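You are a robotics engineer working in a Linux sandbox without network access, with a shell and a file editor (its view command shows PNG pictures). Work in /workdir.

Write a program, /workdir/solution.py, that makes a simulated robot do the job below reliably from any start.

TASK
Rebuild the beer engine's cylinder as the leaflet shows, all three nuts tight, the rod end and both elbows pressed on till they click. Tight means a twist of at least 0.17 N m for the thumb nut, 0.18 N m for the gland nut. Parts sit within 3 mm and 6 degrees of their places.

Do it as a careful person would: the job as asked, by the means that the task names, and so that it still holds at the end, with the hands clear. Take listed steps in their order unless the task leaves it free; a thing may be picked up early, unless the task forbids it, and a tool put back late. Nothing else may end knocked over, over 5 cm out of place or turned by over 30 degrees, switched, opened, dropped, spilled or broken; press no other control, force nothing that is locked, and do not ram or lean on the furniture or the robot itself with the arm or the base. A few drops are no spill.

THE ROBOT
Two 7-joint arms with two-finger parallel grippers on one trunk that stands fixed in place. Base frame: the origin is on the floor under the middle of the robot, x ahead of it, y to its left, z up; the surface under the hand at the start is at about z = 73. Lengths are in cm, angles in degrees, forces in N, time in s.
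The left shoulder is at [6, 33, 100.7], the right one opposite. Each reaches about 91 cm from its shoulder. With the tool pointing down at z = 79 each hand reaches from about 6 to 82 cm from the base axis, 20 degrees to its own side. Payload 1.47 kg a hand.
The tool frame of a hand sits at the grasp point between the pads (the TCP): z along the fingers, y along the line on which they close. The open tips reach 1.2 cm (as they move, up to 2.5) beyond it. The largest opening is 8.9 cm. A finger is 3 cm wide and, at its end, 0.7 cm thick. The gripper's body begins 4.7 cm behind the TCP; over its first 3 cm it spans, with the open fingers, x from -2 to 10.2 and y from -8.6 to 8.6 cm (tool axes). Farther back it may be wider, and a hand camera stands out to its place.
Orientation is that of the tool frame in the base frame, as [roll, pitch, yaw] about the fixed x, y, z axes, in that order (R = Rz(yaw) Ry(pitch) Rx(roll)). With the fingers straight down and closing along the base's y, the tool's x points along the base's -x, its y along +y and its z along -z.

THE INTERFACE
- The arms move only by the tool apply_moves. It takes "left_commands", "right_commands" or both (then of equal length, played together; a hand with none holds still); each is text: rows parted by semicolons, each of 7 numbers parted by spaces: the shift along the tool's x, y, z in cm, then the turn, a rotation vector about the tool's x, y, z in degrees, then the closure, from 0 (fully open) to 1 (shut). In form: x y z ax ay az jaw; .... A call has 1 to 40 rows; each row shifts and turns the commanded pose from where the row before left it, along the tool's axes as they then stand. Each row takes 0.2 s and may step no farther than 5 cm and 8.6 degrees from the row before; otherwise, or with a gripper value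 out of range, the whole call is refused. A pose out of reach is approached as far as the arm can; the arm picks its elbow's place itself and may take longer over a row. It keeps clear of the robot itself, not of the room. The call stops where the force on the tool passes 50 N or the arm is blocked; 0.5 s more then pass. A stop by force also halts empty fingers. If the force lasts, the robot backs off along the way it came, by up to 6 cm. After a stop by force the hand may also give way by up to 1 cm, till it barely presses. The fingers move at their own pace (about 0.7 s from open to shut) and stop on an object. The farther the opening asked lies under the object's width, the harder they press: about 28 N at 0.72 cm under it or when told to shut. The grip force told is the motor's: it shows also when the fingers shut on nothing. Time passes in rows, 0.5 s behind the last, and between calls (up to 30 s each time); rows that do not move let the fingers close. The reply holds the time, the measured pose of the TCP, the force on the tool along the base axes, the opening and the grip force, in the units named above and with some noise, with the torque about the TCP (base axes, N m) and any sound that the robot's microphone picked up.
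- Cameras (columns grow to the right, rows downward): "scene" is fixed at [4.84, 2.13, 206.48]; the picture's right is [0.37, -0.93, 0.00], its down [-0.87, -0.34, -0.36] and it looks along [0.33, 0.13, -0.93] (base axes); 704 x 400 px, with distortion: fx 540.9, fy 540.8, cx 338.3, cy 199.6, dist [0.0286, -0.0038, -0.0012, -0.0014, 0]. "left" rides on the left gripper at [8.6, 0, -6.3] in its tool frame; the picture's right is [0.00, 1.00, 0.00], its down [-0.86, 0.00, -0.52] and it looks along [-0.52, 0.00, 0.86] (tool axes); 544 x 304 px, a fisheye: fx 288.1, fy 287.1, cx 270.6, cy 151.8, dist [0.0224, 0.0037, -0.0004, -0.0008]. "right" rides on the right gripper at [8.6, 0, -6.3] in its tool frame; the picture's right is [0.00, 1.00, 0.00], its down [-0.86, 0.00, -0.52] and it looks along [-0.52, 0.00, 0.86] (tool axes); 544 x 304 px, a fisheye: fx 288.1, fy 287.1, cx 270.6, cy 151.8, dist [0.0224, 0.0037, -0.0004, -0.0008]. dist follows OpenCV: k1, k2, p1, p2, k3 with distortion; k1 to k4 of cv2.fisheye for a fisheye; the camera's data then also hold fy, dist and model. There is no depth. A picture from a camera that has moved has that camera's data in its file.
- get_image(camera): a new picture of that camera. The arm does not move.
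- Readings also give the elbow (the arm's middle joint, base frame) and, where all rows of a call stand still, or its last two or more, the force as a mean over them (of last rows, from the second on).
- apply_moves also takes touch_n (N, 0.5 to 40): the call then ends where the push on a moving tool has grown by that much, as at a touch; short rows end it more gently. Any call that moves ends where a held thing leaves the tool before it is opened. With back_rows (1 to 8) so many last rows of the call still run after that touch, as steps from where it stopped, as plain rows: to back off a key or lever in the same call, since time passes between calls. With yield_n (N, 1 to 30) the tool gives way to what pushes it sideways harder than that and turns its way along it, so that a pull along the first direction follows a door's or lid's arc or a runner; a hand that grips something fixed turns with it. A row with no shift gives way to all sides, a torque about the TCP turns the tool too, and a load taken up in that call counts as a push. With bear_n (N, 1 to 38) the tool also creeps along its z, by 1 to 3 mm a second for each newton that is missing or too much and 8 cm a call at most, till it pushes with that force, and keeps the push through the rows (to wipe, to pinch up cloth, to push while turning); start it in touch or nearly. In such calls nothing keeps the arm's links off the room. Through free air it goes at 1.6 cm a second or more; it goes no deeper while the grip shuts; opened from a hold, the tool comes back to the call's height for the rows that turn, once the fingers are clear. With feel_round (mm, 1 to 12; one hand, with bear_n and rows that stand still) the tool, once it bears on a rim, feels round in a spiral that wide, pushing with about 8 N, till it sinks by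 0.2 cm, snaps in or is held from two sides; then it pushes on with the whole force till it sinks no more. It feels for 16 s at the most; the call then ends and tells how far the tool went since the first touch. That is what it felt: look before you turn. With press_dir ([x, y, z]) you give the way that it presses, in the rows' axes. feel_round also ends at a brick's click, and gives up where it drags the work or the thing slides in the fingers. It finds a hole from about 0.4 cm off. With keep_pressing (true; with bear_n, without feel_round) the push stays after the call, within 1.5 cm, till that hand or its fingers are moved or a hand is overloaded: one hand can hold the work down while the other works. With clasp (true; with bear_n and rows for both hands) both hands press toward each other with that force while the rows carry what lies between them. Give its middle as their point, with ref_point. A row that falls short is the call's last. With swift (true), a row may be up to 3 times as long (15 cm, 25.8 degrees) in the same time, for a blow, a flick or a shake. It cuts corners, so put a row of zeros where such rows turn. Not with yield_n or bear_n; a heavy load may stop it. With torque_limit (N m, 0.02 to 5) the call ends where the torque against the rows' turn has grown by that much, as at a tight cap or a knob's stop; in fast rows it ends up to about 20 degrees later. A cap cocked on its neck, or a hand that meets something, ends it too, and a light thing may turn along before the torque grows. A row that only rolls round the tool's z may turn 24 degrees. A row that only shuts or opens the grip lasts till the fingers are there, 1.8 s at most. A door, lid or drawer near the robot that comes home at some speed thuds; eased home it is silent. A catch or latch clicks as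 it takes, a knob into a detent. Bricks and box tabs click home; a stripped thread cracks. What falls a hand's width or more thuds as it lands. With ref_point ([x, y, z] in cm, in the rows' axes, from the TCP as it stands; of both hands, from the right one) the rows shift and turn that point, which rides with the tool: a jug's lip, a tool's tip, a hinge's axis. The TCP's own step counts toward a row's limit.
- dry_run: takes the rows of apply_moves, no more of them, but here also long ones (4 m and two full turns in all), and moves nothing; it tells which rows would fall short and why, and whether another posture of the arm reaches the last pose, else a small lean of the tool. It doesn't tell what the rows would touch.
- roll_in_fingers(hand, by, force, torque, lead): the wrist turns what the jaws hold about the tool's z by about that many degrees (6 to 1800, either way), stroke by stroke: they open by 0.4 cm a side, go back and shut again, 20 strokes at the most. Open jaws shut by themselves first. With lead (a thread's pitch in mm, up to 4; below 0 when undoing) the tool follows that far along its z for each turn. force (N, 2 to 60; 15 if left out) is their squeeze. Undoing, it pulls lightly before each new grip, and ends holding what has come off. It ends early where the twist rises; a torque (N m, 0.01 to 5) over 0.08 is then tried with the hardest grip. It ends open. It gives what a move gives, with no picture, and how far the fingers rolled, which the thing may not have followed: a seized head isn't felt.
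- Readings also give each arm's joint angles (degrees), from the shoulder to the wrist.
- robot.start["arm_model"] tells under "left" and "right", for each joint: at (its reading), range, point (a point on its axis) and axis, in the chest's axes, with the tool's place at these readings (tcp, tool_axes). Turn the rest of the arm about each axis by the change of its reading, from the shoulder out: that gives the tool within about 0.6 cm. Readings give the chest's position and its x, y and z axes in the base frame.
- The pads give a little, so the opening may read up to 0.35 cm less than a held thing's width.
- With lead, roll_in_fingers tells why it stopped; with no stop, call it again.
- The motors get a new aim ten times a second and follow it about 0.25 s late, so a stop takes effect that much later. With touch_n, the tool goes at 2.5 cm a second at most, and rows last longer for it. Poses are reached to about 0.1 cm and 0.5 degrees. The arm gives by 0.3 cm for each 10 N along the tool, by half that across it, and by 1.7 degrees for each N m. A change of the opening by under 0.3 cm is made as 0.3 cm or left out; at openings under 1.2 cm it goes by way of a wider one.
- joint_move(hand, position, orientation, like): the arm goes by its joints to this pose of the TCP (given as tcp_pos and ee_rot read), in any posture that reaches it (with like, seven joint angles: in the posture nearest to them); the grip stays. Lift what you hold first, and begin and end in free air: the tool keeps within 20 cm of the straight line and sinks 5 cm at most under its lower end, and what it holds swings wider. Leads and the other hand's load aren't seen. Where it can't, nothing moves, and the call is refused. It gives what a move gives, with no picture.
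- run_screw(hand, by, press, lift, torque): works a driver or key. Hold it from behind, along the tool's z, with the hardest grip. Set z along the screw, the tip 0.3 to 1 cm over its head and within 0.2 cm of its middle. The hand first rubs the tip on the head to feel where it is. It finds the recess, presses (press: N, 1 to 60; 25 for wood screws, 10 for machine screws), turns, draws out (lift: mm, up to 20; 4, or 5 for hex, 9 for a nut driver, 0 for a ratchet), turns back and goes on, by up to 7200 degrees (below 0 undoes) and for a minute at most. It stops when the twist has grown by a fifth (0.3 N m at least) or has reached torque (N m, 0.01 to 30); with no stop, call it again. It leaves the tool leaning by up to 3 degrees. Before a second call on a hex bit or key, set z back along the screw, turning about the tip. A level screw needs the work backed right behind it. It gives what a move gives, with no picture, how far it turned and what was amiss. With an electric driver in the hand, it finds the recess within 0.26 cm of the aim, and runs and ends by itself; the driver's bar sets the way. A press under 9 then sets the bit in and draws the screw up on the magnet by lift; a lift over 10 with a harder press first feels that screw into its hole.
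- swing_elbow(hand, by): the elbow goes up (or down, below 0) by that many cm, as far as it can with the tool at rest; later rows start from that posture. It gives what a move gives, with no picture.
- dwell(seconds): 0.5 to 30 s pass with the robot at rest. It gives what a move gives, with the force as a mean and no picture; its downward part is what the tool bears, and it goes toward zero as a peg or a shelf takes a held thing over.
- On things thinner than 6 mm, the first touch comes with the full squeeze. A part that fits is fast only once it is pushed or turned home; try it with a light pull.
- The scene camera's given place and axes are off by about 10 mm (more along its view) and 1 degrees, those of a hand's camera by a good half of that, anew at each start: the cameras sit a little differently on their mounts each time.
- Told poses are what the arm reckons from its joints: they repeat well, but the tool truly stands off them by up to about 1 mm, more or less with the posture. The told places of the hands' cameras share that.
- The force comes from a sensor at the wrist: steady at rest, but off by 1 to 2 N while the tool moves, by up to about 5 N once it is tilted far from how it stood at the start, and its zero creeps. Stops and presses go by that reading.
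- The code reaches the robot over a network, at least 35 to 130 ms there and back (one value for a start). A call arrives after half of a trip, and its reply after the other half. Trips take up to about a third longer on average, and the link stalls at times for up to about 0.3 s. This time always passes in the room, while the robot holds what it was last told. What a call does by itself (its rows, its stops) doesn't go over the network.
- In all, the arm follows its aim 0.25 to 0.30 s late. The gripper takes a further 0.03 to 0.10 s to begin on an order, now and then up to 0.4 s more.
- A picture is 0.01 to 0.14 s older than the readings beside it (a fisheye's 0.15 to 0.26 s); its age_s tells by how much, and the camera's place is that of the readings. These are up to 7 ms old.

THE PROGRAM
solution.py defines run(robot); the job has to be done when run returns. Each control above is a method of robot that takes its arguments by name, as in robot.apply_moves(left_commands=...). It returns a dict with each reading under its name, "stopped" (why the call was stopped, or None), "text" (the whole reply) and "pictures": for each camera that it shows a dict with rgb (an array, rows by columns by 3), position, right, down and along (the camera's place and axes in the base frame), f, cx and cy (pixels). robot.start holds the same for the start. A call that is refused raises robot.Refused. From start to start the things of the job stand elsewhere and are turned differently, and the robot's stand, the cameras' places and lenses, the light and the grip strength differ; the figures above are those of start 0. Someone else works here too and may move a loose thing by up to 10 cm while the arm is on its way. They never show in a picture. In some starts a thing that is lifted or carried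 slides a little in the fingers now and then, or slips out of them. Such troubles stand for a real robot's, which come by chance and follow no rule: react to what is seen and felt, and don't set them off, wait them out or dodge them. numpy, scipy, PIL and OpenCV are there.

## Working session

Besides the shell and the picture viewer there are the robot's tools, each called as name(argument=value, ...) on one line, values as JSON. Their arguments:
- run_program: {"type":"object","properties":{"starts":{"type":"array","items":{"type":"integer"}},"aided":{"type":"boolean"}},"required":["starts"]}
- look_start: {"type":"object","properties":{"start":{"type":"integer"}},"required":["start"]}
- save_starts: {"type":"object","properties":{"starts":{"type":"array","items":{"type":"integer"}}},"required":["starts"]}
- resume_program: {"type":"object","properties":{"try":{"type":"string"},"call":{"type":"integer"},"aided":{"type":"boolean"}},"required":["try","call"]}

Start 0 reads:
time: 0.0
left_tcp_pos: [37.86, 26.56, 109.77]
left_ee_rot: [-179.9, -0.1, 179.9]
left_wrist_force: [0.0, 0.0, 0.0]
left_moment: [0.0, 0.0, 0.0]
left_opening: 8.88
left_grasp_force: 0.0
left_joint angles: [39.1, -31.7, -19.8, 122.5, -10.2, 87.7, -157.6]
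left_elbow: [-1.61, 41.38, 128.2]
right_tcp_pos: [38.51, -7.29, 115.69]
right_ee_rot: [179.9, 0.1, 179.9]
right_wrist_force: [0.0, 0.0, 0.0]
right_moment: [0.0, 0.0, 0.0]
right_opening: 8.88
right_grasp_force: 0.0
right_joint angles: [34.6, -10.0, 3.2, 96.3, 0.6, 93.5, -142.1]
right_elbow: [5.91, -32.7, 130.49]
chest position: [0.02, -0.02, 100.68]
chest axes: [[1.0, 0.0, 0.0], [0.0, 1.0, 0.0], [0.0, 0.0, 1.0]]
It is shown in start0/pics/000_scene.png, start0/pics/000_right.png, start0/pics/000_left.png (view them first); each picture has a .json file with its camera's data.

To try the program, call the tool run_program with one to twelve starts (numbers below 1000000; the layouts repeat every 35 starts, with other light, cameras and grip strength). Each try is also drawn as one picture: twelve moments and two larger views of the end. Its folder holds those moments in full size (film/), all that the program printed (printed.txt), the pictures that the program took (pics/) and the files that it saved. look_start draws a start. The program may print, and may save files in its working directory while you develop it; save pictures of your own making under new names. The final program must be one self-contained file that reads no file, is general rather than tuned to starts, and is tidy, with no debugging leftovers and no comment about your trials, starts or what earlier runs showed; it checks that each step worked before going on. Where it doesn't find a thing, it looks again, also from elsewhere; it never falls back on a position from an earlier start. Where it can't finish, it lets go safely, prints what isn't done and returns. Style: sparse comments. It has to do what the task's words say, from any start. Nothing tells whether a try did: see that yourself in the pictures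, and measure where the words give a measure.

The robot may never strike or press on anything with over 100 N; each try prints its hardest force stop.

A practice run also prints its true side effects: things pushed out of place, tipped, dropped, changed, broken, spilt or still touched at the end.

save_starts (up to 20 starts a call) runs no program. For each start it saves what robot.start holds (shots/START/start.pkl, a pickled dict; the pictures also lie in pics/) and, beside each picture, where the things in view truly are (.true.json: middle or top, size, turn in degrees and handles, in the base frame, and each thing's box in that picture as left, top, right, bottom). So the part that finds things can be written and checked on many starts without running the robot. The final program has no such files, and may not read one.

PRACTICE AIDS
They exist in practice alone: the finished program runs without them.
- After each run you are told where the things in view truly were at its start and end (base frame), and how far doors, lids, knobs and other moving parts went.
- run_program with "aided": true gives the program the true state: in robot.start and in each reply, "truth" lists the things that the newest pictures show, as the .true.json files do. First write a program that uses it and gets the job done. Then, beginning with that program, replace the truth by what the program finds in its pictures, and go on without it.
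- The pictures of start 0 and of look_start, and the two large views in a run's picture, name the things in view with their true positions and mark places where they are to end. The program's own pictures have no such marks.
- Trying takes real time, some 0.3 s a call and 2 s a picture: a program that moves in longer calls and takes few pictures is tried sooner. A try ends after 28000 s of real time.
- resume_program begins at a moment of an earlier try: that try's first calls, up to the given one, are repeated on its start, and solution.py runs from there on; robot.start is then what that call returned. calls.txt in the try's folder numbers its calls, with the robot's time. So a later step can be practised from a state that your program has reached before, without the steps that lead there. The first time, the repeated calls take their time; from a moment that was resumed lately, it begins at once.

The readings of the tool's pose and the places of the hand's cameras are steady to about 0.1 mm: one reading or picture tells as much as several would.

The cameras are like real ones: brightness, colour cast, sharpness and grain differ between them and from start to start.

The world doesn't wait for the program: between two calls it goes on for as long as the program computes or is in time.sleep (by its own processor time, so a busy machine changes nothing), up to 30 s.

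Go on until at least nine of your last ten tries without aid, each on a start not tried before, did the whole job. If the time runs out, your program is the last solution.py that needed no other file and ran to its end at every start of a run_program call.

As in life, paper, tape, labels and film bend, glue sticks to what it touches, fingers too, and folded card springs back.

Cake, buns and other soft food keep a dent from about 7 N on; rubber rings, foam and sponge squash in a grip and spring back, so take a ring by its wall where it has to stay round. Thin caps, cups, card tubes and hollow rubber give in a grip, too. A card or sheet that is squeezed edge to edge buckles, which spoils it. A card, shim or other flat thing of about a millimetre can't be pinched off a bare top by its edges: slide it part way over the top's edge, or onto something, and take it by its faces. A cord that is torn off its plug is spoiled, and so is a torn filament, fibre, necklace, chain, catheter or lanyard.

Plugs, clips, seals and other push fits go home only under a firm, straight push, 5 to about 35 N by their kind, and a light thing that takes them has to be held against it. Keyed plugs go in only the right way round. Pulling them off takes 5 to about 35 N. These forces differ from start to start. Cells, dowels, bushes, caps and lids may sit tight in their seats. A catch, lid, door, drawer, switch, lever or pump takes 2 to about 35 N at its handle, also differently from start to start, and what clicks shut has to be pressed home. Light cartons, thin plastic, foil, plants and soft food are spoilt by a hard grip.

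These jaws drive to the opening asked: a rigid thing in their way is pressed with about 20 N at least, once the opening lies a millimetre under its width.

```bash
cd /workdir; ls -laR . | head -50; cat start0/pics/*.json; nproc; free -g; python3 -V; pip list 2>/dev/null
```

```text
.:
total 16
drwxr-xr-x  4 agent agent 4096 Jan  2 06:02 .
drwxr-xr-x 22 root  root  4096 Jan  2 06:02 ..
drwxr-xr-x  2 agent agent 4096 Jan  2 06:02 pics
drwxr-xr-x  3 agent agent 4096 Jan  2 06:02 start0

./pics:
total 8
drwxr-xr-x 2 agent agent 4096 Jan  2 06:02 .
drwxr-xr-x 4 agent agent 4096 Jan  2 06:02 ..

./start0:
total 12
drwxr-xr-x 3 agent agent 4096 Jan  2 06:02 .
drwxr-xr-x 4 agent agent 4096 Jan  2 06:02 ..
drwxr-xr-x 2 agent agent 4096 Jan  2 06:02 pics

./start0/pics:
total 944
drwxr-xr-x 2 agent agent   4096 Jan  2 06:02 .
drwxr-xr-x 3 agent agent   4096 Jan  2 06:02 ..
-rw-r--r-- 1 agent agent    272 Jan  1  1970 000_left.json
-rw-r--r-- 1 agent agent 282073 Jan  1  1970 000_left.png
-rw-r--r-- 1 agent agent    270 Jan  1  1970 000_right.json
-rw-r--r-- 1 agent agent 241032 Jan  1  1970 000_right.png
-rw-r--r-- 1 agent agent    271 Jan  1  1970 000_scene.json
-rw-r--r-- 1 agent agent 420022 Jan  1  1970 000_scene.png
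{"position": [29.23, 26.51, 115.97], "right": [-0.0003, 1.0, -0.0018], "down": [0.8571, 0.0011, 0.5152], "along": [0.5152, -0.0014, -0.8571], "f": 288.1, "cx": 270.6, "cy": 151.8, "fy": 287.1, "dist": [0.0224, 0.0037, -0.0004, -0.0008], "model": "fisheye", "age_s": 0.219}{"position": [29.96, -7.14, 122.02], "right": [0.0009, 1.0, 0.0004], "down": [0.8557, -0.001, 0.5175], "along": [0.5175, -0.0001, -0.8557], "f": 288.1, "cx": 270.6, "cy": 151.8, "fy": 287.1, "dist": [0.0224, 0.0037, -0.0004, -0.0008], "model": "fisheye", "age_s": 0.185}{"position": [4.84, 2.13, 206.48], "right": [0.3675, -0.93, 0.0], "down": [-0.8682, -0.3431, -0.3585], "along": [0.3335, 0.1318, -0.9335], "f": 540.9, "cx": 338.3, "cy": 199.6, "fy": 540.8, "dist": [0.0286, -0.0038, -0.0012, -0.0014, 0], "model": "radial", "age_s": 0.05}2
               total        used        free      shared  buff/cache   available
Mem:               3           0           3           0           0           3
Swap:              0           0           0
Python 3.13.15
```

View /workdir/start0/pics/000_scene.png

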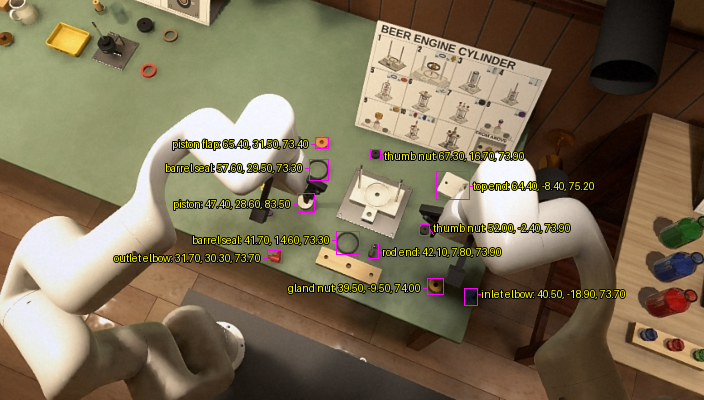

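View /workdir/start0/pics/000_right.png

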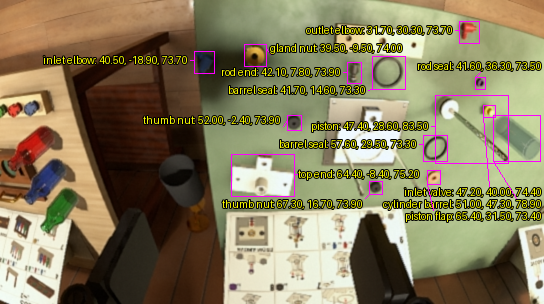

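View /workdir/start0/pics/000_left.png

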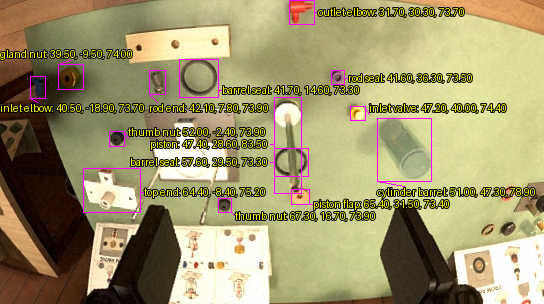

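save_starts(starts=[0,1,2,3,4,5,6,7,8,9,10,11,12,13,14,15,16,17,18,19])

```text
shots/0: start.pkl, pics/000_scene.true.json, pics/000_right.true.json, pics/000_left.true.json
shots/1: start.pkl, pics/000_scene.true.json, pics/000_right.true.json, pics/000_left.true.json
shots/2: start.pkl, pics/000_scene.true.json, pics/000_right.true.json, pics/000_left.true.json
shots/3: start.pkl, pics/000_scene.true.json, pics/000_right.true.json, pics/000_left.true.json
shots/4: start.pkl, pics/000_scene.true.json, pics/000_right.true.json, pics/000_left.true.json
shots/5: start.pkl, pics/000_scene.true.json, pics/000_right.true.json, pics/000_left.true.json
shots/6: start.pkl, pics/000_scene.true.json, pics/000_right.true.json, pics/000_left.true.json
shots/7: start.pkl, pics/000_scene.true.json, pics/000_right.true.json, pics/000_left.true.json
shots/8: start.pkl, pics/000_scene.true.json, pics/000_right.true.json, pics/000_left.true.json
shots/9: start.pkl, pics/000_scene.true.json, pics/000_right.true.json, pics/000_left.true.json
shots/10: start.pkl, pics/000_scene.true.json, pics/000_right.true.json, pics/000_left.true.json
shots/11: start.pkl, pics/000_scene.true.json, pics/000_right.true.json, pics/000_left.true.json
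shots/12: start.pkl, pics/000_scene.true.json, pics/000_right.true.json, pics/000_left.true.json
shots/13: start.pkl, pics/000_scene.true.json, pics/000_right.true.json, pics/000_left.true.json
shots/14: start.pkl, pics/000_scene.true.json, pics/000_right.true.json, pics/000_left.true.json
shots/15: start.pkl, pics/000_scene.true.json, pics/000_right.true.json, pics/000_left.true.json
shots/16: start.pkl, pics/000_scene.true.json, pics/000_right.true.json, pics/000_left.true.json
shots/17: start.pkl, pics/000_scene.true.json, pics/000_right.true.json, pics/000_left.true.json
shots/18: start.pkl, pics/000_scene.true.json, pics/000_right.true.json, pics/000_left.true.json
shots/19: start.pkl, pics/000_scene.true.json, pics/000_right.true.json, pics/000_left.true.json
```

save_starts(starts=[20,21,22,23,24,25,26,27,28,29,30,31,32,33,34])

```text
shots/20: start.pkl, pics/000_scene.true.json, pics/000_right.true.json, pics/000_left.true.json
shots/21: start.pkl, pics/000_scene.true.json, pics/000_right.true.json, pics/000_left.true.json
shots/22: start.pkl, pics/000_scene.true.json, pics/000_right.true.json, pics/000_left.true.json
shots/23: start.pkl, pics/000_scene.true.json, pics/000_right.true.json, pics/000_left.true.json
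shots/24: start.pkl, pics/000_scene.true.json, pics/000_right.true.json, pics/000_left.true.json
shots/25: start.pkl, pics/000_scene.true.json, pics/000_right.true.json, pics/000_left.true.json
shots/26: start.pkl, pics/000_scene.true.json, pics/000_right.true.json, pics/000_left.true.json
shots/27: start.pkl, pics/000_scene.true.json, pics/000_right.true.json, pics/000_left.true.json
shots/28: start.pkl, pics/000_scene.true.json, pics/000_right.true.json, pics/000_left.true.json
shots/29: start.pkl, pics/000_scene.true.json, pics/000_right.true.json, pics/000_left.true.json
shots/30: start.pkl, pics/000_scene.true.json, pics/000_right.true.json, pics/000_left.true.json
shots/31: start.pkl, pics/000_scene.true.json, pics/000_right.true.json, pics/000_left.true.json
shots/32: start.pkl, pics/000_scene.true.json, pics/000_right.true.json, pics/000_left.true.json
shots/33: start.pkl, pics/000_scene.true.json, pics/000_right.true.json, pics/000_left.true.json
shots/34: start.pkl, pics/000_scene.true.json, pics/000_right.true.json, pics/000_left.true.json
```

```bash
cd /workdir; python3 -c "
import pickle, numpy as np, cv2
ims=[]
for s in range(12):
    d=pickle.load(open(f'shots/{s}/start.pkl','rb'))
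    ims.append(d['pictures']['scene']['rgb'][:,:,::-1])
    print(s,d['left_tcp_pos'],d['right_tcp_pos'],d['left_ee_rot'],d['right_ee_rot'],d['chest position'],d['pictures']['scene']['position'])
m=np.vstack([np.hstack(ims[i*3:i*3+3]) for i in range(4)])
cv2.imwrite('/tmp/m.png',m)
d=pickle.load(open(f'shots/0/start.pkl','rb'))
cv2.imwrite('/tmp/a.png',cv2.resize(d['pictures']['scene']['rgb'][:,:,::-1][0:330,230:580],None,fx=4,fy=4,interpolation=cv2.INTER_CUBIC))
"
```

```text
0 [37.86, 26.56, 109.77] [38.51, -7.29, 115.69] [-179.9, -0.1, 179.9] [179.9, 0.1, 179.9] [0.02, -0.02, 100.68] [  4.84   2.13 206.48]
1 [35.58, 16.33, 112.66] [44.08, -14.11, 105.45] [179.9, -0.1, 180.0] [-180.0, 0.0, -180.0] [0.01, -0.01, 100.69] [  9.47  57.65 159.48]
2 [39.11, -1.93, 110.29] [32.49, -37.59, 112.85] [-179.9, 0.0, 180.0] [-179.9, -0.1, -180.0] [-0.01, 0.01, 100.72] [ 66.36   3.37 176.59]
3 [38.7, 5.88, 108.63] [31.98, -22.61, 114.86] [-179.9, 0.0, -180.0] [-180.0, -0.1, 180.0] [-0.01, -0.0, 100.71] [  4.03   9.64 207.73]
4 [31.79, 3.94, 115.93] [33.47, -20.17, 115.62] [-180.0, 0.0, -180.0] [179.9, -0.2, -180.0] [0.01, 0.02, 100.7] [ 12.46  60.98 154.  ]
5 [41.22, 21.04, 107.79] [37.8, -10.33, 110.22] [180.0, 0.0, -179.9] [-180.0, 0.1, -179.9] [-0.01, -0.01, 100.68] [ 37.8   18.44 175.22]
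6 [39.98, 29.23, 105.08] [46.09, -4.16, 111.27] [-179.9, 0.0, 180.0] [179.9, 0.1, -179.9] [-0.01, -0.0, 100.7] [ 42.08  18.36 179.61]
7 [34.31, 31.08, 113.83] [38.22, -8.56, 115.81] [179.9, 0.0, 180.0] [180.0, 0.1, 180.0] [-0.01, -0.01, 100.7] [ 25.75  13.52 175.95]
8 [32.87, 21.25, 113.41] [38.15, -8.81, 114.66] [179.9, -0.1, -180.0] [-179.9, 0.1, -180.0] [-0.0, 0.01, 100.69] [ 27.47  40.8  175.36]
9 [39.02, 24.89, 106.28] [38.18, -8.75, 108.58] [180.0, 0.0, -179.9] [180.0, 0.0, -180.0] [-0.01, 0.0, 100.72] [ 43.85  -3.82 182.92]
10 [36.01, 15.38, 108.99] [42.05, -19.35, 105.64] [180.0, 0.0, -180.0] [179.9, 0.0, 179.9] [-0.0, -0.01, 100.71] [ 17.59  -0.53 174.65]
11 [31.63, 23.12, 114.14] [38.34, -7.87, 115.18] [-180.0, 0.0, 180.0] [180.0, 0.1, -180.0] [0.0, 0.01, 100.7] [ 28.99  27.79 176.51]
```

View /tmp/m.png

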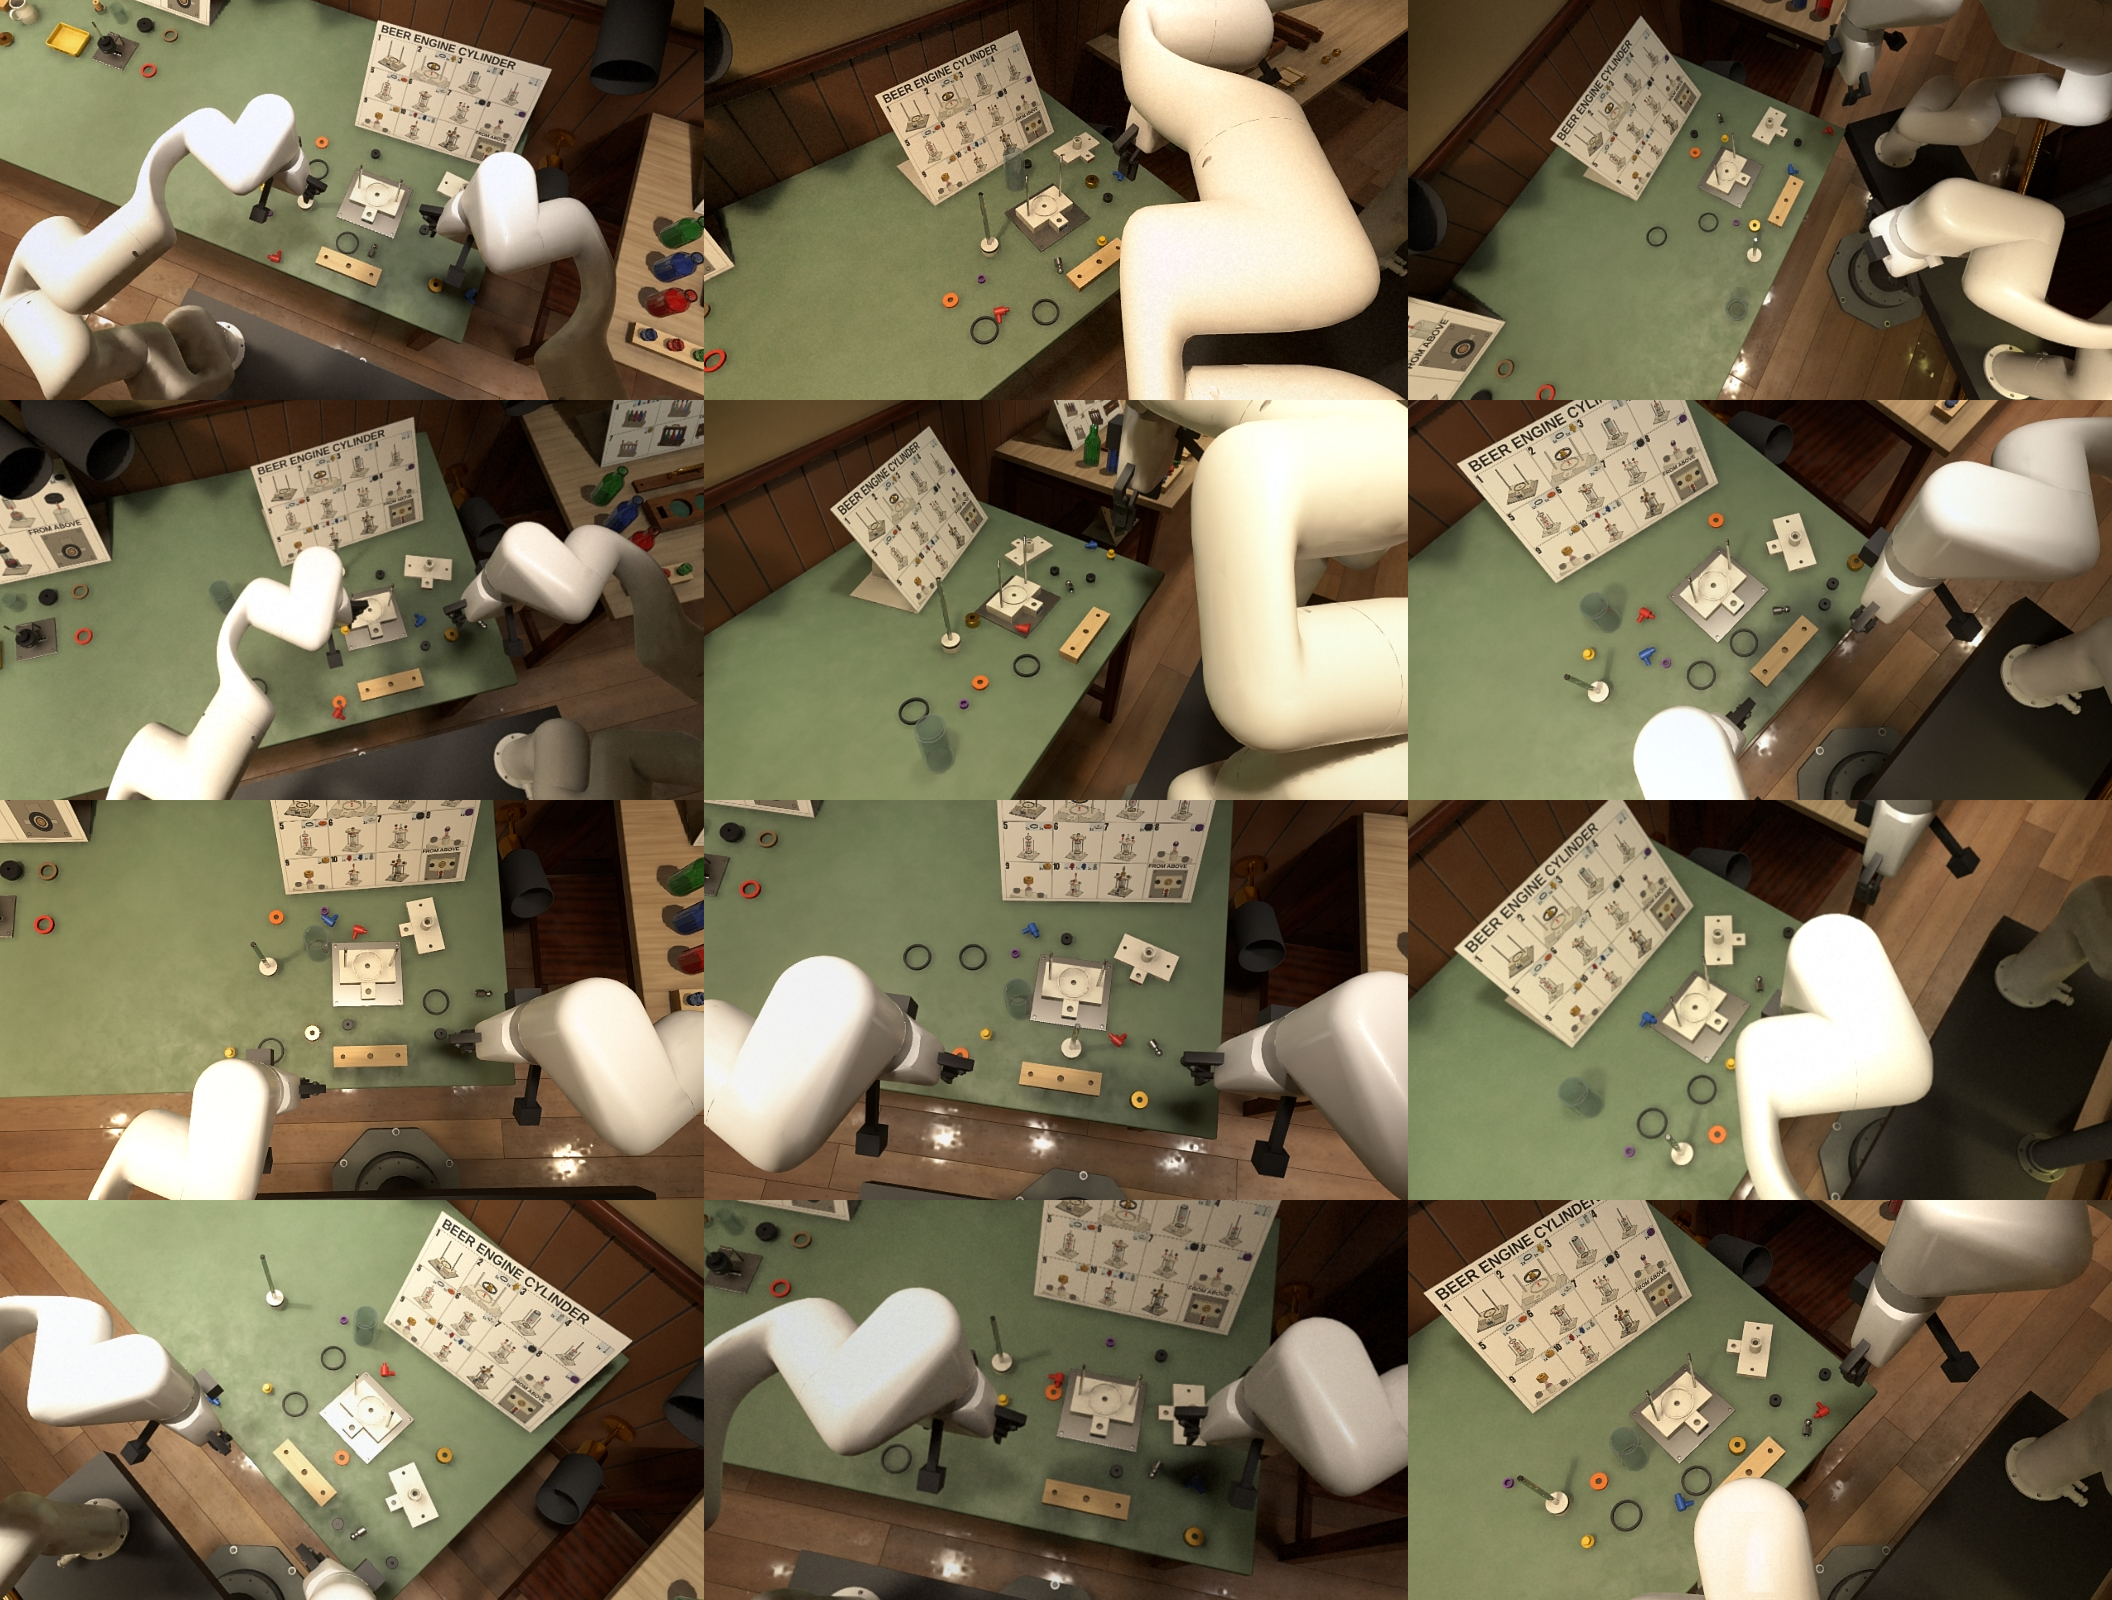

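View /tmp/a.png

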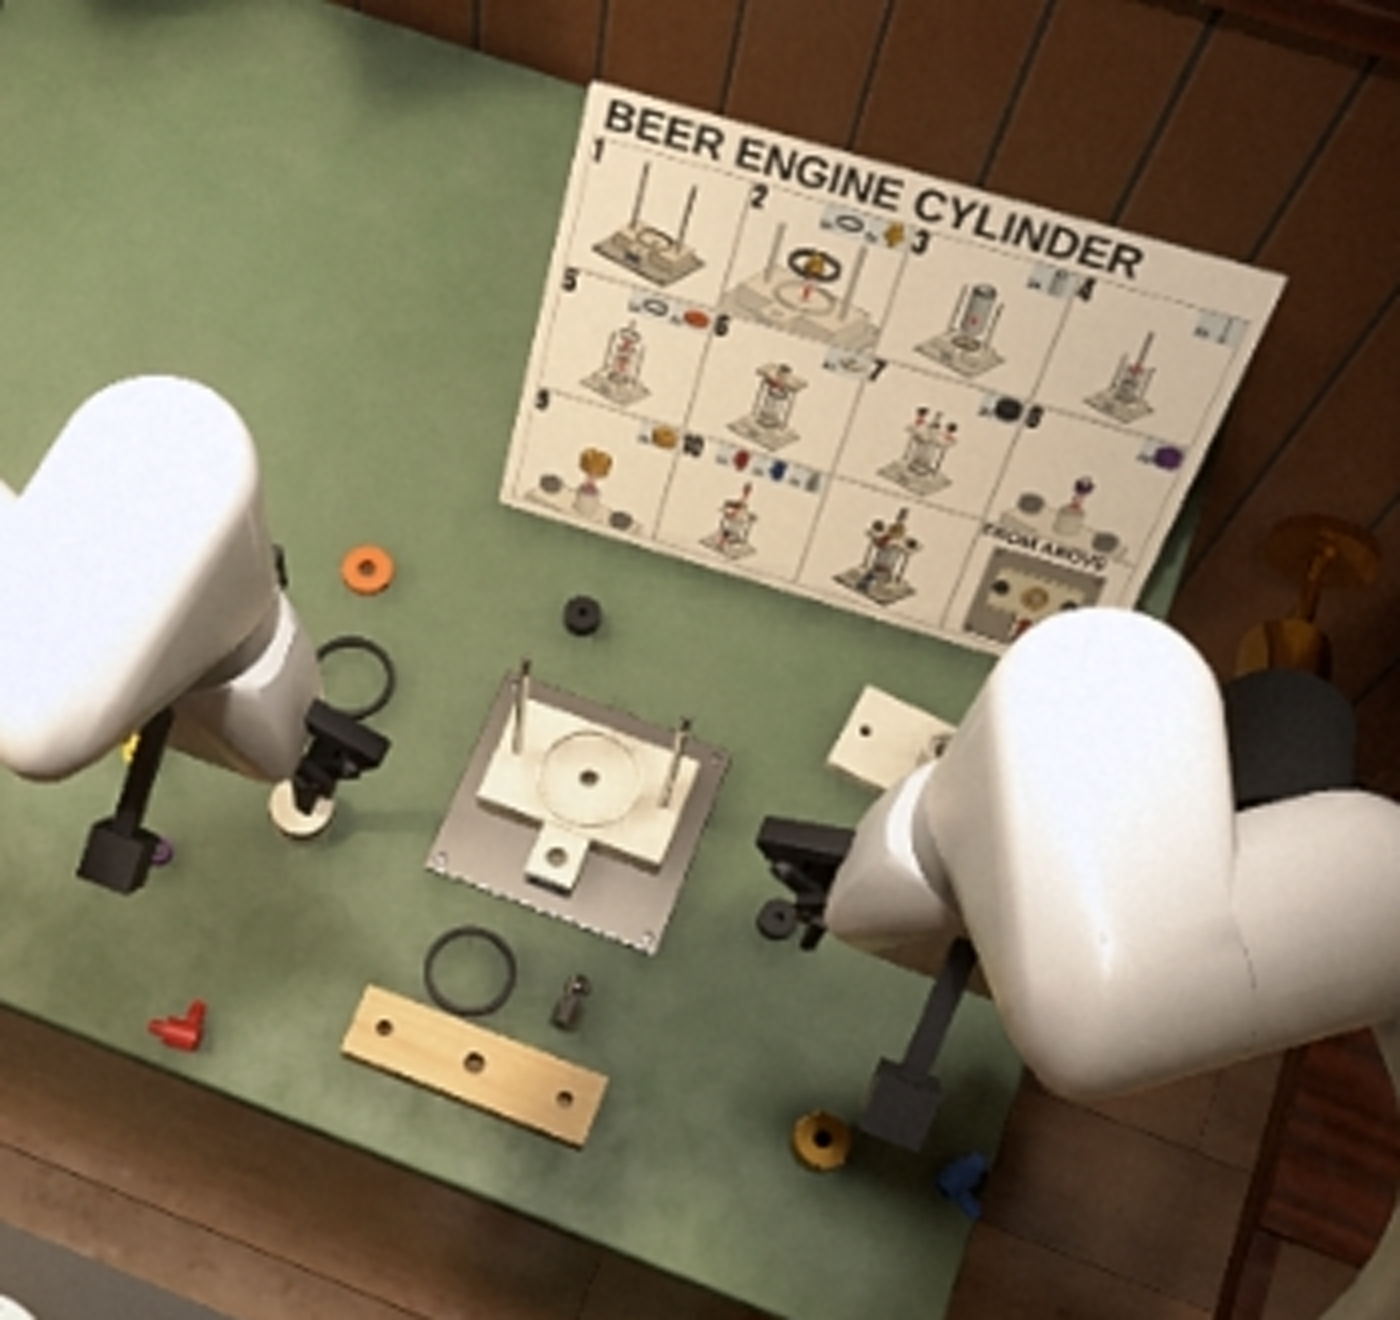

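```bash
cd /workdir; cat > /tmp/tab.py <<'E'
import json,glob,collections,numpy as np
T=collections.defaultdict(list)
for s in range(35):
    seen={}
    for c in ['scene','left','right']:
        for t in json.load(open(f'shots/{s}/pics/000_{c}.true.json'))['things']:
            seen[(t['name'],tuple(t['centre']))]=t
    print(s,len(seen))
    for t in seen.values(): T[t['name']].append((s,t))
for n,l in T.items():
    c=np.array([t['centre'] for s,t in l])
    print(n,len(l),c.min(0),c.max(0),set((tuple(t['size']),t['tilt'],tuple(t['foot_top_z'])) for s,t in l), set(k for s,t in l for k in t))
for n in ['top end','rod end','inlet elbow','outlet elbow','piston']:
    print(n,[(s,t['centre'][:2],t['yaw']) for s,t in T[n]])
E
python3 /tmp/tab.py
```

```text
0 14
1 14
2 14
3 14
4 14
5 14
6 14
7 14
8 14
9 14
10 14
11 14
12 14
13 14
14 14
15 14
16 14
17 14
18 14
19 14
20 14
21 14
22 14
23 14
24 14
25 14
26 14
27 14
28 14
29 14
30 14
31 14
32 14
33 14
34 14
inlet valve 35 [ 33.5 -53.2  74.4] [74.5 42.8 75.2] {((2.3, 2.3, 2.9), 0, (73.0, 75.9)), ((2.3, 2.3, 2.9), 0, (73.8, 76.7)), ((2.3, 2.3, 2.9), 0, (73.7, 76.6)), ((2.3, 2.3, 2.9), 0, (73.6, 76.5))} {'foot_top_z', 'tilt', 'centre', 'name', 'box', 'size', 'yaw'}
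barrel seal 70 [ 35.  -29.   73.3] [83.9 56.8 73.3] {((5.9, 5.9, 0.7), 0, (73.0, 73.7))} {'foot_top_z', 'tilt', 'centre', 'name', 'box', 'size', 'yaw'}
cylinder barrel 35 [ 32.6 -50.2  78.9] [77.6 64.6 78.9] {((5.4, 5.4, 11.8), 0, (73.0, 84.8))} {'foot_top_z', 'tilt', 'centre', 'name', 'box', 'size', 'yaw'}
piston 35 [ 37.8 -25.4  83.5] [81.7 73.5 83.5] {((4.1, 4.1, 21.0), 0, (73.0, 94.0))} {'foot_top_z', 'tilt', 'centre', 'name', 'box', 'size', 'yaw'}
piston flap 35 [ 29.8 -51.8  73.4] [78.5 52.2 73.4] {((3.4, 3.4, 0.8), 0, (73.0, 73.8))} {'foot_top_z', 'tilt', 'centre', 'name', 'box', 'size', 'yaw'}
top end 35 [ 39.6 -57.2  75.2] [76.2 18.1 75.2] {((12.6, 9.1, 4.4), 0, (73.0, 77.4))} {'foot_top_z', 'tilt', 'centre', 'name', 'box', 'size', 'yaw'}
rod seal 35 [ 31.8 -43.1  73.5] [79.7 58.5 73.5] {((1.8, 1.8, 1.0), 0, (73.0, 74.0))} {'foot_top_z', 'tilt', 'centre', 'name', 'box', 'size', 'yaw'}
thumb nut 70 [ 33.2 -62.2  73.9] [76.6 45.9 73.9] {((2.5, 2.5, 1.8), 0, (73.0, 74.8))} {'foot_top_z', 'tilt', 'centre', 'name', 'box', 'size', 'yaw'}
gland nut 35 [ 31.3 -42.3  74. ] [74.2 24.6 74. ] {((3.5, 3.5, 2.0), 0, (73.0, 75.0))} {'foot_top_z', 'tilt', 'centre', 'name', 'box', 'size', 'yaw'}
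rod end 35 [ 32.4 -61.4  73.9] [67.7 24.4 73.9] {((1.9, 1.9, 3.6), 96, (72.6, 75.2)), ((1.9, 1.9, 3.6), 97, (72.7, 75.1)), ((1.9, 1.9, 3.6), 91, (73.0, 74.9)), ((1.9, 1.9, 3.6), 96, (72.8, 75.0))} {'foot_top_z', 'tilt', 'centre', 'name', 'box', 'size', 'yaw'}
inlet elbow 35 [ 29.8 -36.8  73.7] [77.9 48.2 74.6] {((1.8, 3.3, 3.3), 112, (72.9, 75.9)), ((1.8, 3.3, 3.3), 90, (72.5, 74.9)), ((1.8, 3.3, 3.3), 62, (72.1, 76.0)), ((1.8, 3.3, 3.3), 90, (72.8, 76.4)), ((1.8, 3.3, 3.3), 90, (73.1, 75.5)), ((1.8, 3.3, 3.3), 98, (72.4, 75.4)), ((1.8, 3.3, 3.3), 90, (72.8, 75.4))} {'foot_top_z', 'tilt', 'centre', 'name', 'box', 'size', 'yaw'}
outlet elbow 35 [ 23.2 -45.6  73.7] [75.8 62.9 74.6] {((1.8, 3.3, 3.3), 90, (72.5, 74.9)), ((1.8, 3.3, 3.3), 90, (72.8, 76.4)), ((1.8, 3.3, 3.3), 90, (73.1, 75.5)), ((1.8, 3.3, 3.3), 70, (71.7, 75.7)), ((1.8, 3.3, 3.3), 99, (72.4, 75.4)), ((1.8, 3.3, 3.3), 90, (72.8, 75.3)), ((1.8, 3.3, 3.3), 114, (72.3, 76.1)), ((1.8, 3.3, 3.3), 96, (72.8, 75.5)), ((1.8, 3.3, 3.3), 90, (72.8, 75.4))} {'foot_top_z', 'tilt', 'centre', 'name', 'box', 'size', 'yaw'}
top end [(0, [64.4, -8.4], -97.0), (1, [71.4, -4.7], -89.0), (2, [39.6, -52.5], -137.0), (3, [58.1, -26.2], -110.0), (4, [70.1, -21.7], 77.0), (5, [61.1, -21.5], 148.0), (6, [75.1, -0.3], -170.0), (7, [68.0, -2.3], -107.0), (8, [65.6, -5.6], -54.0), (9, [58.5, -7.0], -110.0), (10, [56.5, -18.5], -172.0), (11, [64.9, -12.7], 126.0), (12, [45.9, -57.2], 145.0), (13, [68.4, -10.0], 23.0), (14, [68.0, -14.5], -175.0), (15, [68.6, -10.5], -13.0), (16, [70.9, -12.6], -158.0), (17, [70.3, -7.5], -102.0), (18, [61.5, -8.9], -79.0), (19, [54.6, -12.2], -172.0), (20, [55.0, -27.8], -93.0), (21, [71.0, -20.2], -147.0), (22, [57.7, -10.8], -138.0), (23, [49.5, -9.5], -96.0), (24, [63.7, -12.0], 17.0), (25, [64.6, -21.9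], 22.0), (26, [76.2, -21.2], 141.0), (27, [55.5, -8.9], -152.0), (28, [60.4, -12.3], -144.0), (29, [69.2, -19.0], -176.0), (30, [62.2, -5.7], 5.0), (31, [56.3, -27.2], 83.0), (32, [62.9, 18.1], 9.0), (33, [61.2, -22.2], 52.0), (34, [55.7, -7.5], -174.0)]
rod end [(0, [42.1, 7.8], 0.0), (1, [46.1, 24.4], 153.0), (2, [55.0, -61.4], -92.0), (3, [40.8, -35.5], -149.0), (4, [52.3, -15.4], -47.0), (5, [52.1, -9.3], -128.0), (6, [59.2, -14.2], -92.0), (7, [49.9, -6.4], -137.0), (8, [53.3, -0.9], -52.0), (9, [45.5, -5.3], 170.0), (10, [44.2, -14.9], 161.0), (11, [44.0, -8.3], -57.0), (12, [44.4, -39.5], 39.0), (13, [41.0, -7.8], 54.0), (14, [57.6, -19.5], -72.0), (15, [48.7, 10.5], -130.0), (16, [46.8, -5.6], 136.0), (17, [50.8, 0.1], 26.0), (18, [50.0, -17.0], -129.0), (19, [40.7, -16.0], -85.0), (20, [40.7, -20.8], 51.0), (21, [48.0, 0.0], 147.0), (22, [32.4, -15.7], 175.0), (23, [67.7, 12.8], -25.0), (24, [61.2, -2.4], -87.0), (25, [59.9, -11.9], -167.0), (26, [55.2, -21.4], 18.0), (27, [49.9, 5.6], 121.0), (28, [44.1, -16.5], -154.0), (29, [45.9, -2.7], 1.0), (30, [41.0, 2.2], 73.0), (31, [45.2, -12.8], 71.0), (32, [47.0, 17.7], 158.0), (33, [42.1, -27.3], -70.0), (34, [43.4, -9.8], 168.0)]
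inlet elbow [(0, [40.5, -18.9], -121.0), (1, [57.9, -6.4], 34.0), (2, [38.6, -36.8], 166.0), (3, [45.8, -19.7], 33.0), (4, [56.0, -33.6], -49.0), (5, [65.4, 16.5], 163.0), (6, [77.9, 20.2], -37.0), (7, [71.8, 22.7], 124.0), (8, [67.8, 19.5], 58.0), (9, [40.9, 38.5], -176.0), (10, [42.6, -22.8], 126.0), (11, [51.1, 19.4], -115.0), (12, [69.5, -6.5], -39.0), (13, [39.0, 33.5], -172.0), (14, [56.8, -7.9], -110.0), (15, [41.5, 32.6], 77.0), (16, [50.8, 17.9], -136.0), (17, [52.6, 28.6], 30.0), (18, [40.3, -15.9], 76.0), (19, [59.4, 14.6], -11.0), (20, [29.8, 22.2], 96.0), (21, [55.2, -1.4], -9.0), (22, [54.2, 24.2], 98.0), (23, [51.4, 48.2], 48.0), (24, [35.9, 30.9], -72.0), (25, [67.0, 1.5], -98.0), (26, [55.4, -11.4], 105.0), (27, [37.4, -12.4], 11.0), (28, [38.0, 24.2], 37.0), (29, [57.6, -25.5], -125.0), (30, [36.3, -15.9], -51.0), (31, [72.7, -13.2], -12.0), (32, [33.1, 17.6], 106.0), (33, [62.0, 3.9], 35.0), (34, [50.6, 28.1], 40.0)]
outlet elbow [(0, [31.7, 30.3], 5.0), (1, [44.8, 41.3], 155.0), (2, [23.2, -45.6], 4.0), (3, [27.1, 5.7], 170.0), (4, [54.0, 3.0], -78.0), (5, [72.0, 11.3], 104.0), (6, [74.1, 13.5], 160.0), (7, [51.2, 1.5], -34.0), (8, [36.2, -8.4], -86.0), (9, [75.8, 16.7], -45.0), (10, [58.6, 7.6], 56.0), (11, [44.8, -12.6], -14.0), (12, [25.8, -44.7], 50.0), (13, [47.5, 21.8], 17.0), (14, [67.4, 10.2], -13.0), (15, [35.3, 18.5], -178.0), (16, [54.0, 28.8], 174.0), (17, [75.2, 13.0], 67.0), (18, [52.1, -3.9], 82.0), (19, [42.5, 18.7], 29.0), (20, [36.1, 8.9], -36.0), (21, [45.1, -6.1], 172.0), (22, [50.1, 11.6], -58.0), (23, [37.5, 30.9], 44.0), (24, [48.8, 31.1], 143.0), (25, [60.6, 14.0], -62.0), (26, [42.8, 20.4], 148.0), (27, [37.9, 31.1], -164.0), (28, [50.7, 1.3], -67.0), (29, [46.7, 24.3], -176.0), (30, [37.9, -10.3], -55.0), (31, [41.1, -7.2], 53.0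), (32, [30.1, 62.9], -98.0), (33, [63.6, -3.2], -24.0), (34, [50.2, 4.9], 103.0)]
piston [(0, [47.4, 28.6], -165.0), (1, [60.2, 34.0], -117.0), (2, [58.6, -14.7], -4.0), (3, [63.7, -2.4], -145.0), (4, [64.7, 16.0], -22.0), (5, [67.1, 28.1], -30.0), (6, [66.3, 34.3], -59.0), (7, [47.1, 10.7], 85.0), (8, [45.4, 37.1], -91.0), (9, [68.2, 47.5], 180.0), (10, [59.7, 19.0], 103.0), (11, [67.3, 36.1], -77.0), (12, [81.7, -25.4], -140.0), (13, [65.5, 32.6], 43.0), (14, [77.4, 28.7], 155.0), (15, [47.8, 39.9], -175.0), (16, [77.6, 21.4], 25.0), (17, [69.0, 41.9], -55.0), (18, [54.4, 43.1], 130.0), (19, [72.8, 15.9], -47.0), (20, [62.0, 15.5], 143.0), (21, [58.6, 21.4], -125.0), (22, [56.6, 30.0], -157.0), (23, [55.9, 28.8], 57.0), (24, [42.0, 30.8], -78.0), (25, [64.6, 29.6], 115.0), (26, [68.0, 8.7], 19.0), (27, [60.0, 34.1], 176.0), (28, [71.0, 17.0], -65.0), (29, [70.5, 16.3], 47.0), (30, [37.8, 41.5], 171.0), (31, [63.9, 27.1], -20.0), (32, [45.9, 73.5], -129.0), (33, [59.1, 11.9], 3.0), (34, [43.4, 48.7], -131.0)]
```

look_start(start=6)

```text
time: 0.0
left_tcp_pos: [39.98, 29.23, 105.08]
left_ee_rot: [-179.9, 0.0, 180.0]
left_wrist_force: [0.0, 0.0, 0.0]
left_moment: [0.0, 0.0, 0.0]
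left_opening: 8.88
left_grasp_force: 0.0
left_joint angles: [47.8, -32.9, -31.7, 128.1, -16.7, 81.0, -157.0]
left_elbow: [-0.09, 43.9, 127.7]
right_tcp_pos: [46.09, -4.16, 111.27]
right_ee_rot: [179.9, 0.1, -179.9]
right_wrist_force: [0.0, 0.0, 0.0]
right_moment: [0.0, 0.0, 0.0]
right_opening: 8.88
right_grasp_force: 0.1
right_joint angles: [26.9, 3.9, 9.3, 88.5, -0.6, 87.6, -143.8]
right_elbow: [12.0, -28.97, 129.59]
chest position: [-0.01, -0.0, 100.7]
chest axes: [[1.0, 0.0, 0.0], [0.0, 1.0, 0.0], [0.0, 0.0, 1.0]]
pictures: runs/003_start6/pics/000_scene.png, runs/003_start6/pics/000_right.png, runs/003_start6/pics/000_left.png
```

```bash
mkdir -p /workdir/dev; cd /workdir/dev; cat > lib0.py <<'E'
import numpy as np, cv2, pickle, math
from scipy.spatial.transform import Rotation as Rot

def rot_of(rpy): return Rot.from_euler('xyz', rpy, degrees=True).as_matrix()
def rv(v): return Rot.from_rotvec(np.radians(np.asarray(v,float))).as_matrix()
DOWN = np.diag([-1.,1,-1])
def down(yaw=0, pitch=0):
    return rv([0,0,yaw]) @ DOWN @ rv([0,pitch,0])
def unit(v):
    v=np.asarray(v,float); return v/np.linalg.norm(v)
CAM=np.array([8.6,0,-6.3])
def project(c,P):
    P=np.asarray(P,float)-c['position']
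    x,y,z=P@c['right'],P@c['down'],P@c['along']
    k=c['dist']
    if c['model']=='fisheye':
        r=np.hypot(x,y)+1e-12; t=np.arctan2(r,z); t2=t*t
        s=t*(1+t2*(k[0]+t2*(k[1]+t2*(k[2]+t2*k[3]))))/r
        return np.stack([c['cx']+c['f']*x*s,c['cy']+c['fy']*y*s],-1)
    x,y=x/z,y/z; r2=x*x+y*y; s=1+r2*(k[0]+r2*(k[1]+r2*k[4]))
    return np.stack([c['cx']+c['f']*(x*s+2*k[2]*x*y+k[3]*(r2+2*x*x)),c['cy']+c['fy']*(y*s+k[2]*(r2+2*y*y)+2*k[3]*x*y)],-1)
def rays(c,uv):
    uv=np.asarray(uv,float); sh=uv.shape[:-1]
    K=np.array([[c['f'],0,c['cx']],[0,c['fy'],c['cy']],[0,0,1]])
    f=cv2.fisheye.undistortPoints if c['model']=='fisheye' else cv2.undistortPoints
    n=f(uv.reshape(-1,1,2),K,np.array(c['dist'],float)).reshape(-1,2)
    d=n[:,:1]*c['right']+n[:,1:]*c['down']+c['along']
    return (d/np.linalg.norm(d,axis=1,keepdims=True)).reshape(*sh,3)
def on_plane(c,uv,z):
    d=rays(c,uv); return c['position']+d*((z-c['position'][2])/d[...,2:])

class Bot:
    def __init__(s,robot):
        s.r=robot; s.last=robot.start; s.jaw={h:max(0,1-s.last[h+'_opening']/8.88) for h in ('left','right')}; s.n=0
    def pose(s,h): return np.array(s.last[h+'_tcp_pos']),rot_of(s.last[h+'_ee_rot'])
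    def call(s,name,**k):
        r=getattr(s.r,name)(**k)
        if 'left_tcp_pos' in r: s.last=r
        return r
    def rows(s,h,p,R,step=4.5,turn=8):
        p0,R0=s.pose(h)
        w=Rot.from_matrix(R0.T@R).as_rotvec(degrees=True)
        n=max(1,math.ceil(np.linalg.norm(p-p0)/step),math.ceil(np.linalg.norm(w)/turn))
        out=[]
        for i in range(n):
            Ri=R0@rv(w*i/n)
            out.append([*(Ri.T@(p-p0)/n),*(w/n),s.jaw[h]])
        return out
    def play(s,h,rows,**k):
        for i in range(0,len(rows),40):
            r=s.call('apply_moves',**{h+'_commands':'; '.join(' '.join('%.4f'%v for v in x) for x in rows[i:i+40])},**k)
            if r['stopped']: break
        return r
    def go(s,h,p,R=None,step=4.5,turn=8,**k):
        if R is None: R=s.pose(h)[1]
        return s.play(h,s.rows(h,np.array(p,float),R,step,turn),**k)
    def grip(s,h,opening):
        s.jaw[h]=float(np.clip(1-opening/8.88,0,1)); return s.play(h,[[0]*6+[s.jaw[h]]])
    def snap(s,h,name=None):
        r=s.call('get_image',camera=h); c=r['pictures'][h]
        c=dict(c); c['truth']=r.get('truth')
        for hh in ('left','right'): c[hh+'_pose']=s.pose(hh); c[hh+'_open']=s.last[hh+'_opening']
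        if name: pickle.dump(c,open(name+'.pkl','wb'))
        return c
    def cam_pose(s,target,dist,yaw,pitch=0):
        R=down(yaw,pitch); al=R@np.array([-0.517,0,0.856])
        return np.array(target)-al*dist-R@CAM,R
E
python3 - <<'E'
import sys; sys.path.insert(0,'/workdir/dev')
from lib0 import *
d=pickle.load(open('/workdir/shots/0/start.pkl','rb'))
def tri(l):
    A=np.zeros((3,3));b=np.zeros(3)
    for c,uv in l:
        c=d['pictures'][c]; r=rays(c,uv); M=np.eye(3)-np.outer(r,r); A+=M;b+=M@c['position']
    return np.linalg.solve(A,b)
c=d['pictures']
print(on_plane(c['scene'],[[355,125],[377,194],[369,214],[348,265]],74))
print(tri([('scene',[355,125]),('left',[266,233]),('right',[404,208])]))
for z in (90,95,100): print(on_plane(c['scene'],[[377,20],[551,68]],z))
print(on_plane(c['right'],[[226,212],[404,208]],74))
E
```

```text
[[74.44321418 24.66204094 74.        ]
 [57.38547417 11.93332831 74.        ]
 [51.37253157 11.94486734 74.        ]
 [36.72365684 12.11287301 74.        ]]
[74.69940289 25.09996574 73.94940477]
[[ 97.2967308   27.69003502  90.        ]
 [ 99.37459157 -18.40213344  90.        ]]
[[ 93.32794943  26.59284945  95.        ]
 [ 95.31661632 -17.52077469  95.        ]]
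[[ 89.35916806  25.49566389 100.        ]
 [ 91.25864106 -16.63941594 100.        ]]
[[ 75.12815493 -17.3557807   74.        ]
 [ 75.04462281  25.23795112  74.        ]]
```

```bash
cd /workdir; cat dev/lib0.py > solution.py; cat >> solution.py <<'E'

def run(robot):
    b=Bot(robot)
    print(robot.start.keys(), robot.start.get('truth'))
    up=unit([17.5,0,23.5]); 
    for j,(hand,y) in enumerate([('right',-11.5),('right',-1.5),('left',19.5),('left',9)]):
        for i,t in enumerate([22,13.5,5]):
            p,R=b.cam_pose(np.array([75,y,73.5])+up*t,17.5,0,-22)
            if i==0: b.go(hand,[b.pose(hand)[0][0],b.pose(hand)[0][1],112]); b.go(hand,[p[0]-3,p[1],110],R)
            r=b.go(hand,p,R); print(p,r['text'])
            b.snap(hand,f'leaf_{j}_{i}')
        b.go(hand,[p[0]-3,p[1],110],R)
        if j in(1,3): b.go(hand,[38,-25 if hand=='right' else 35,112],down())
E
```

```text
(no output)
```

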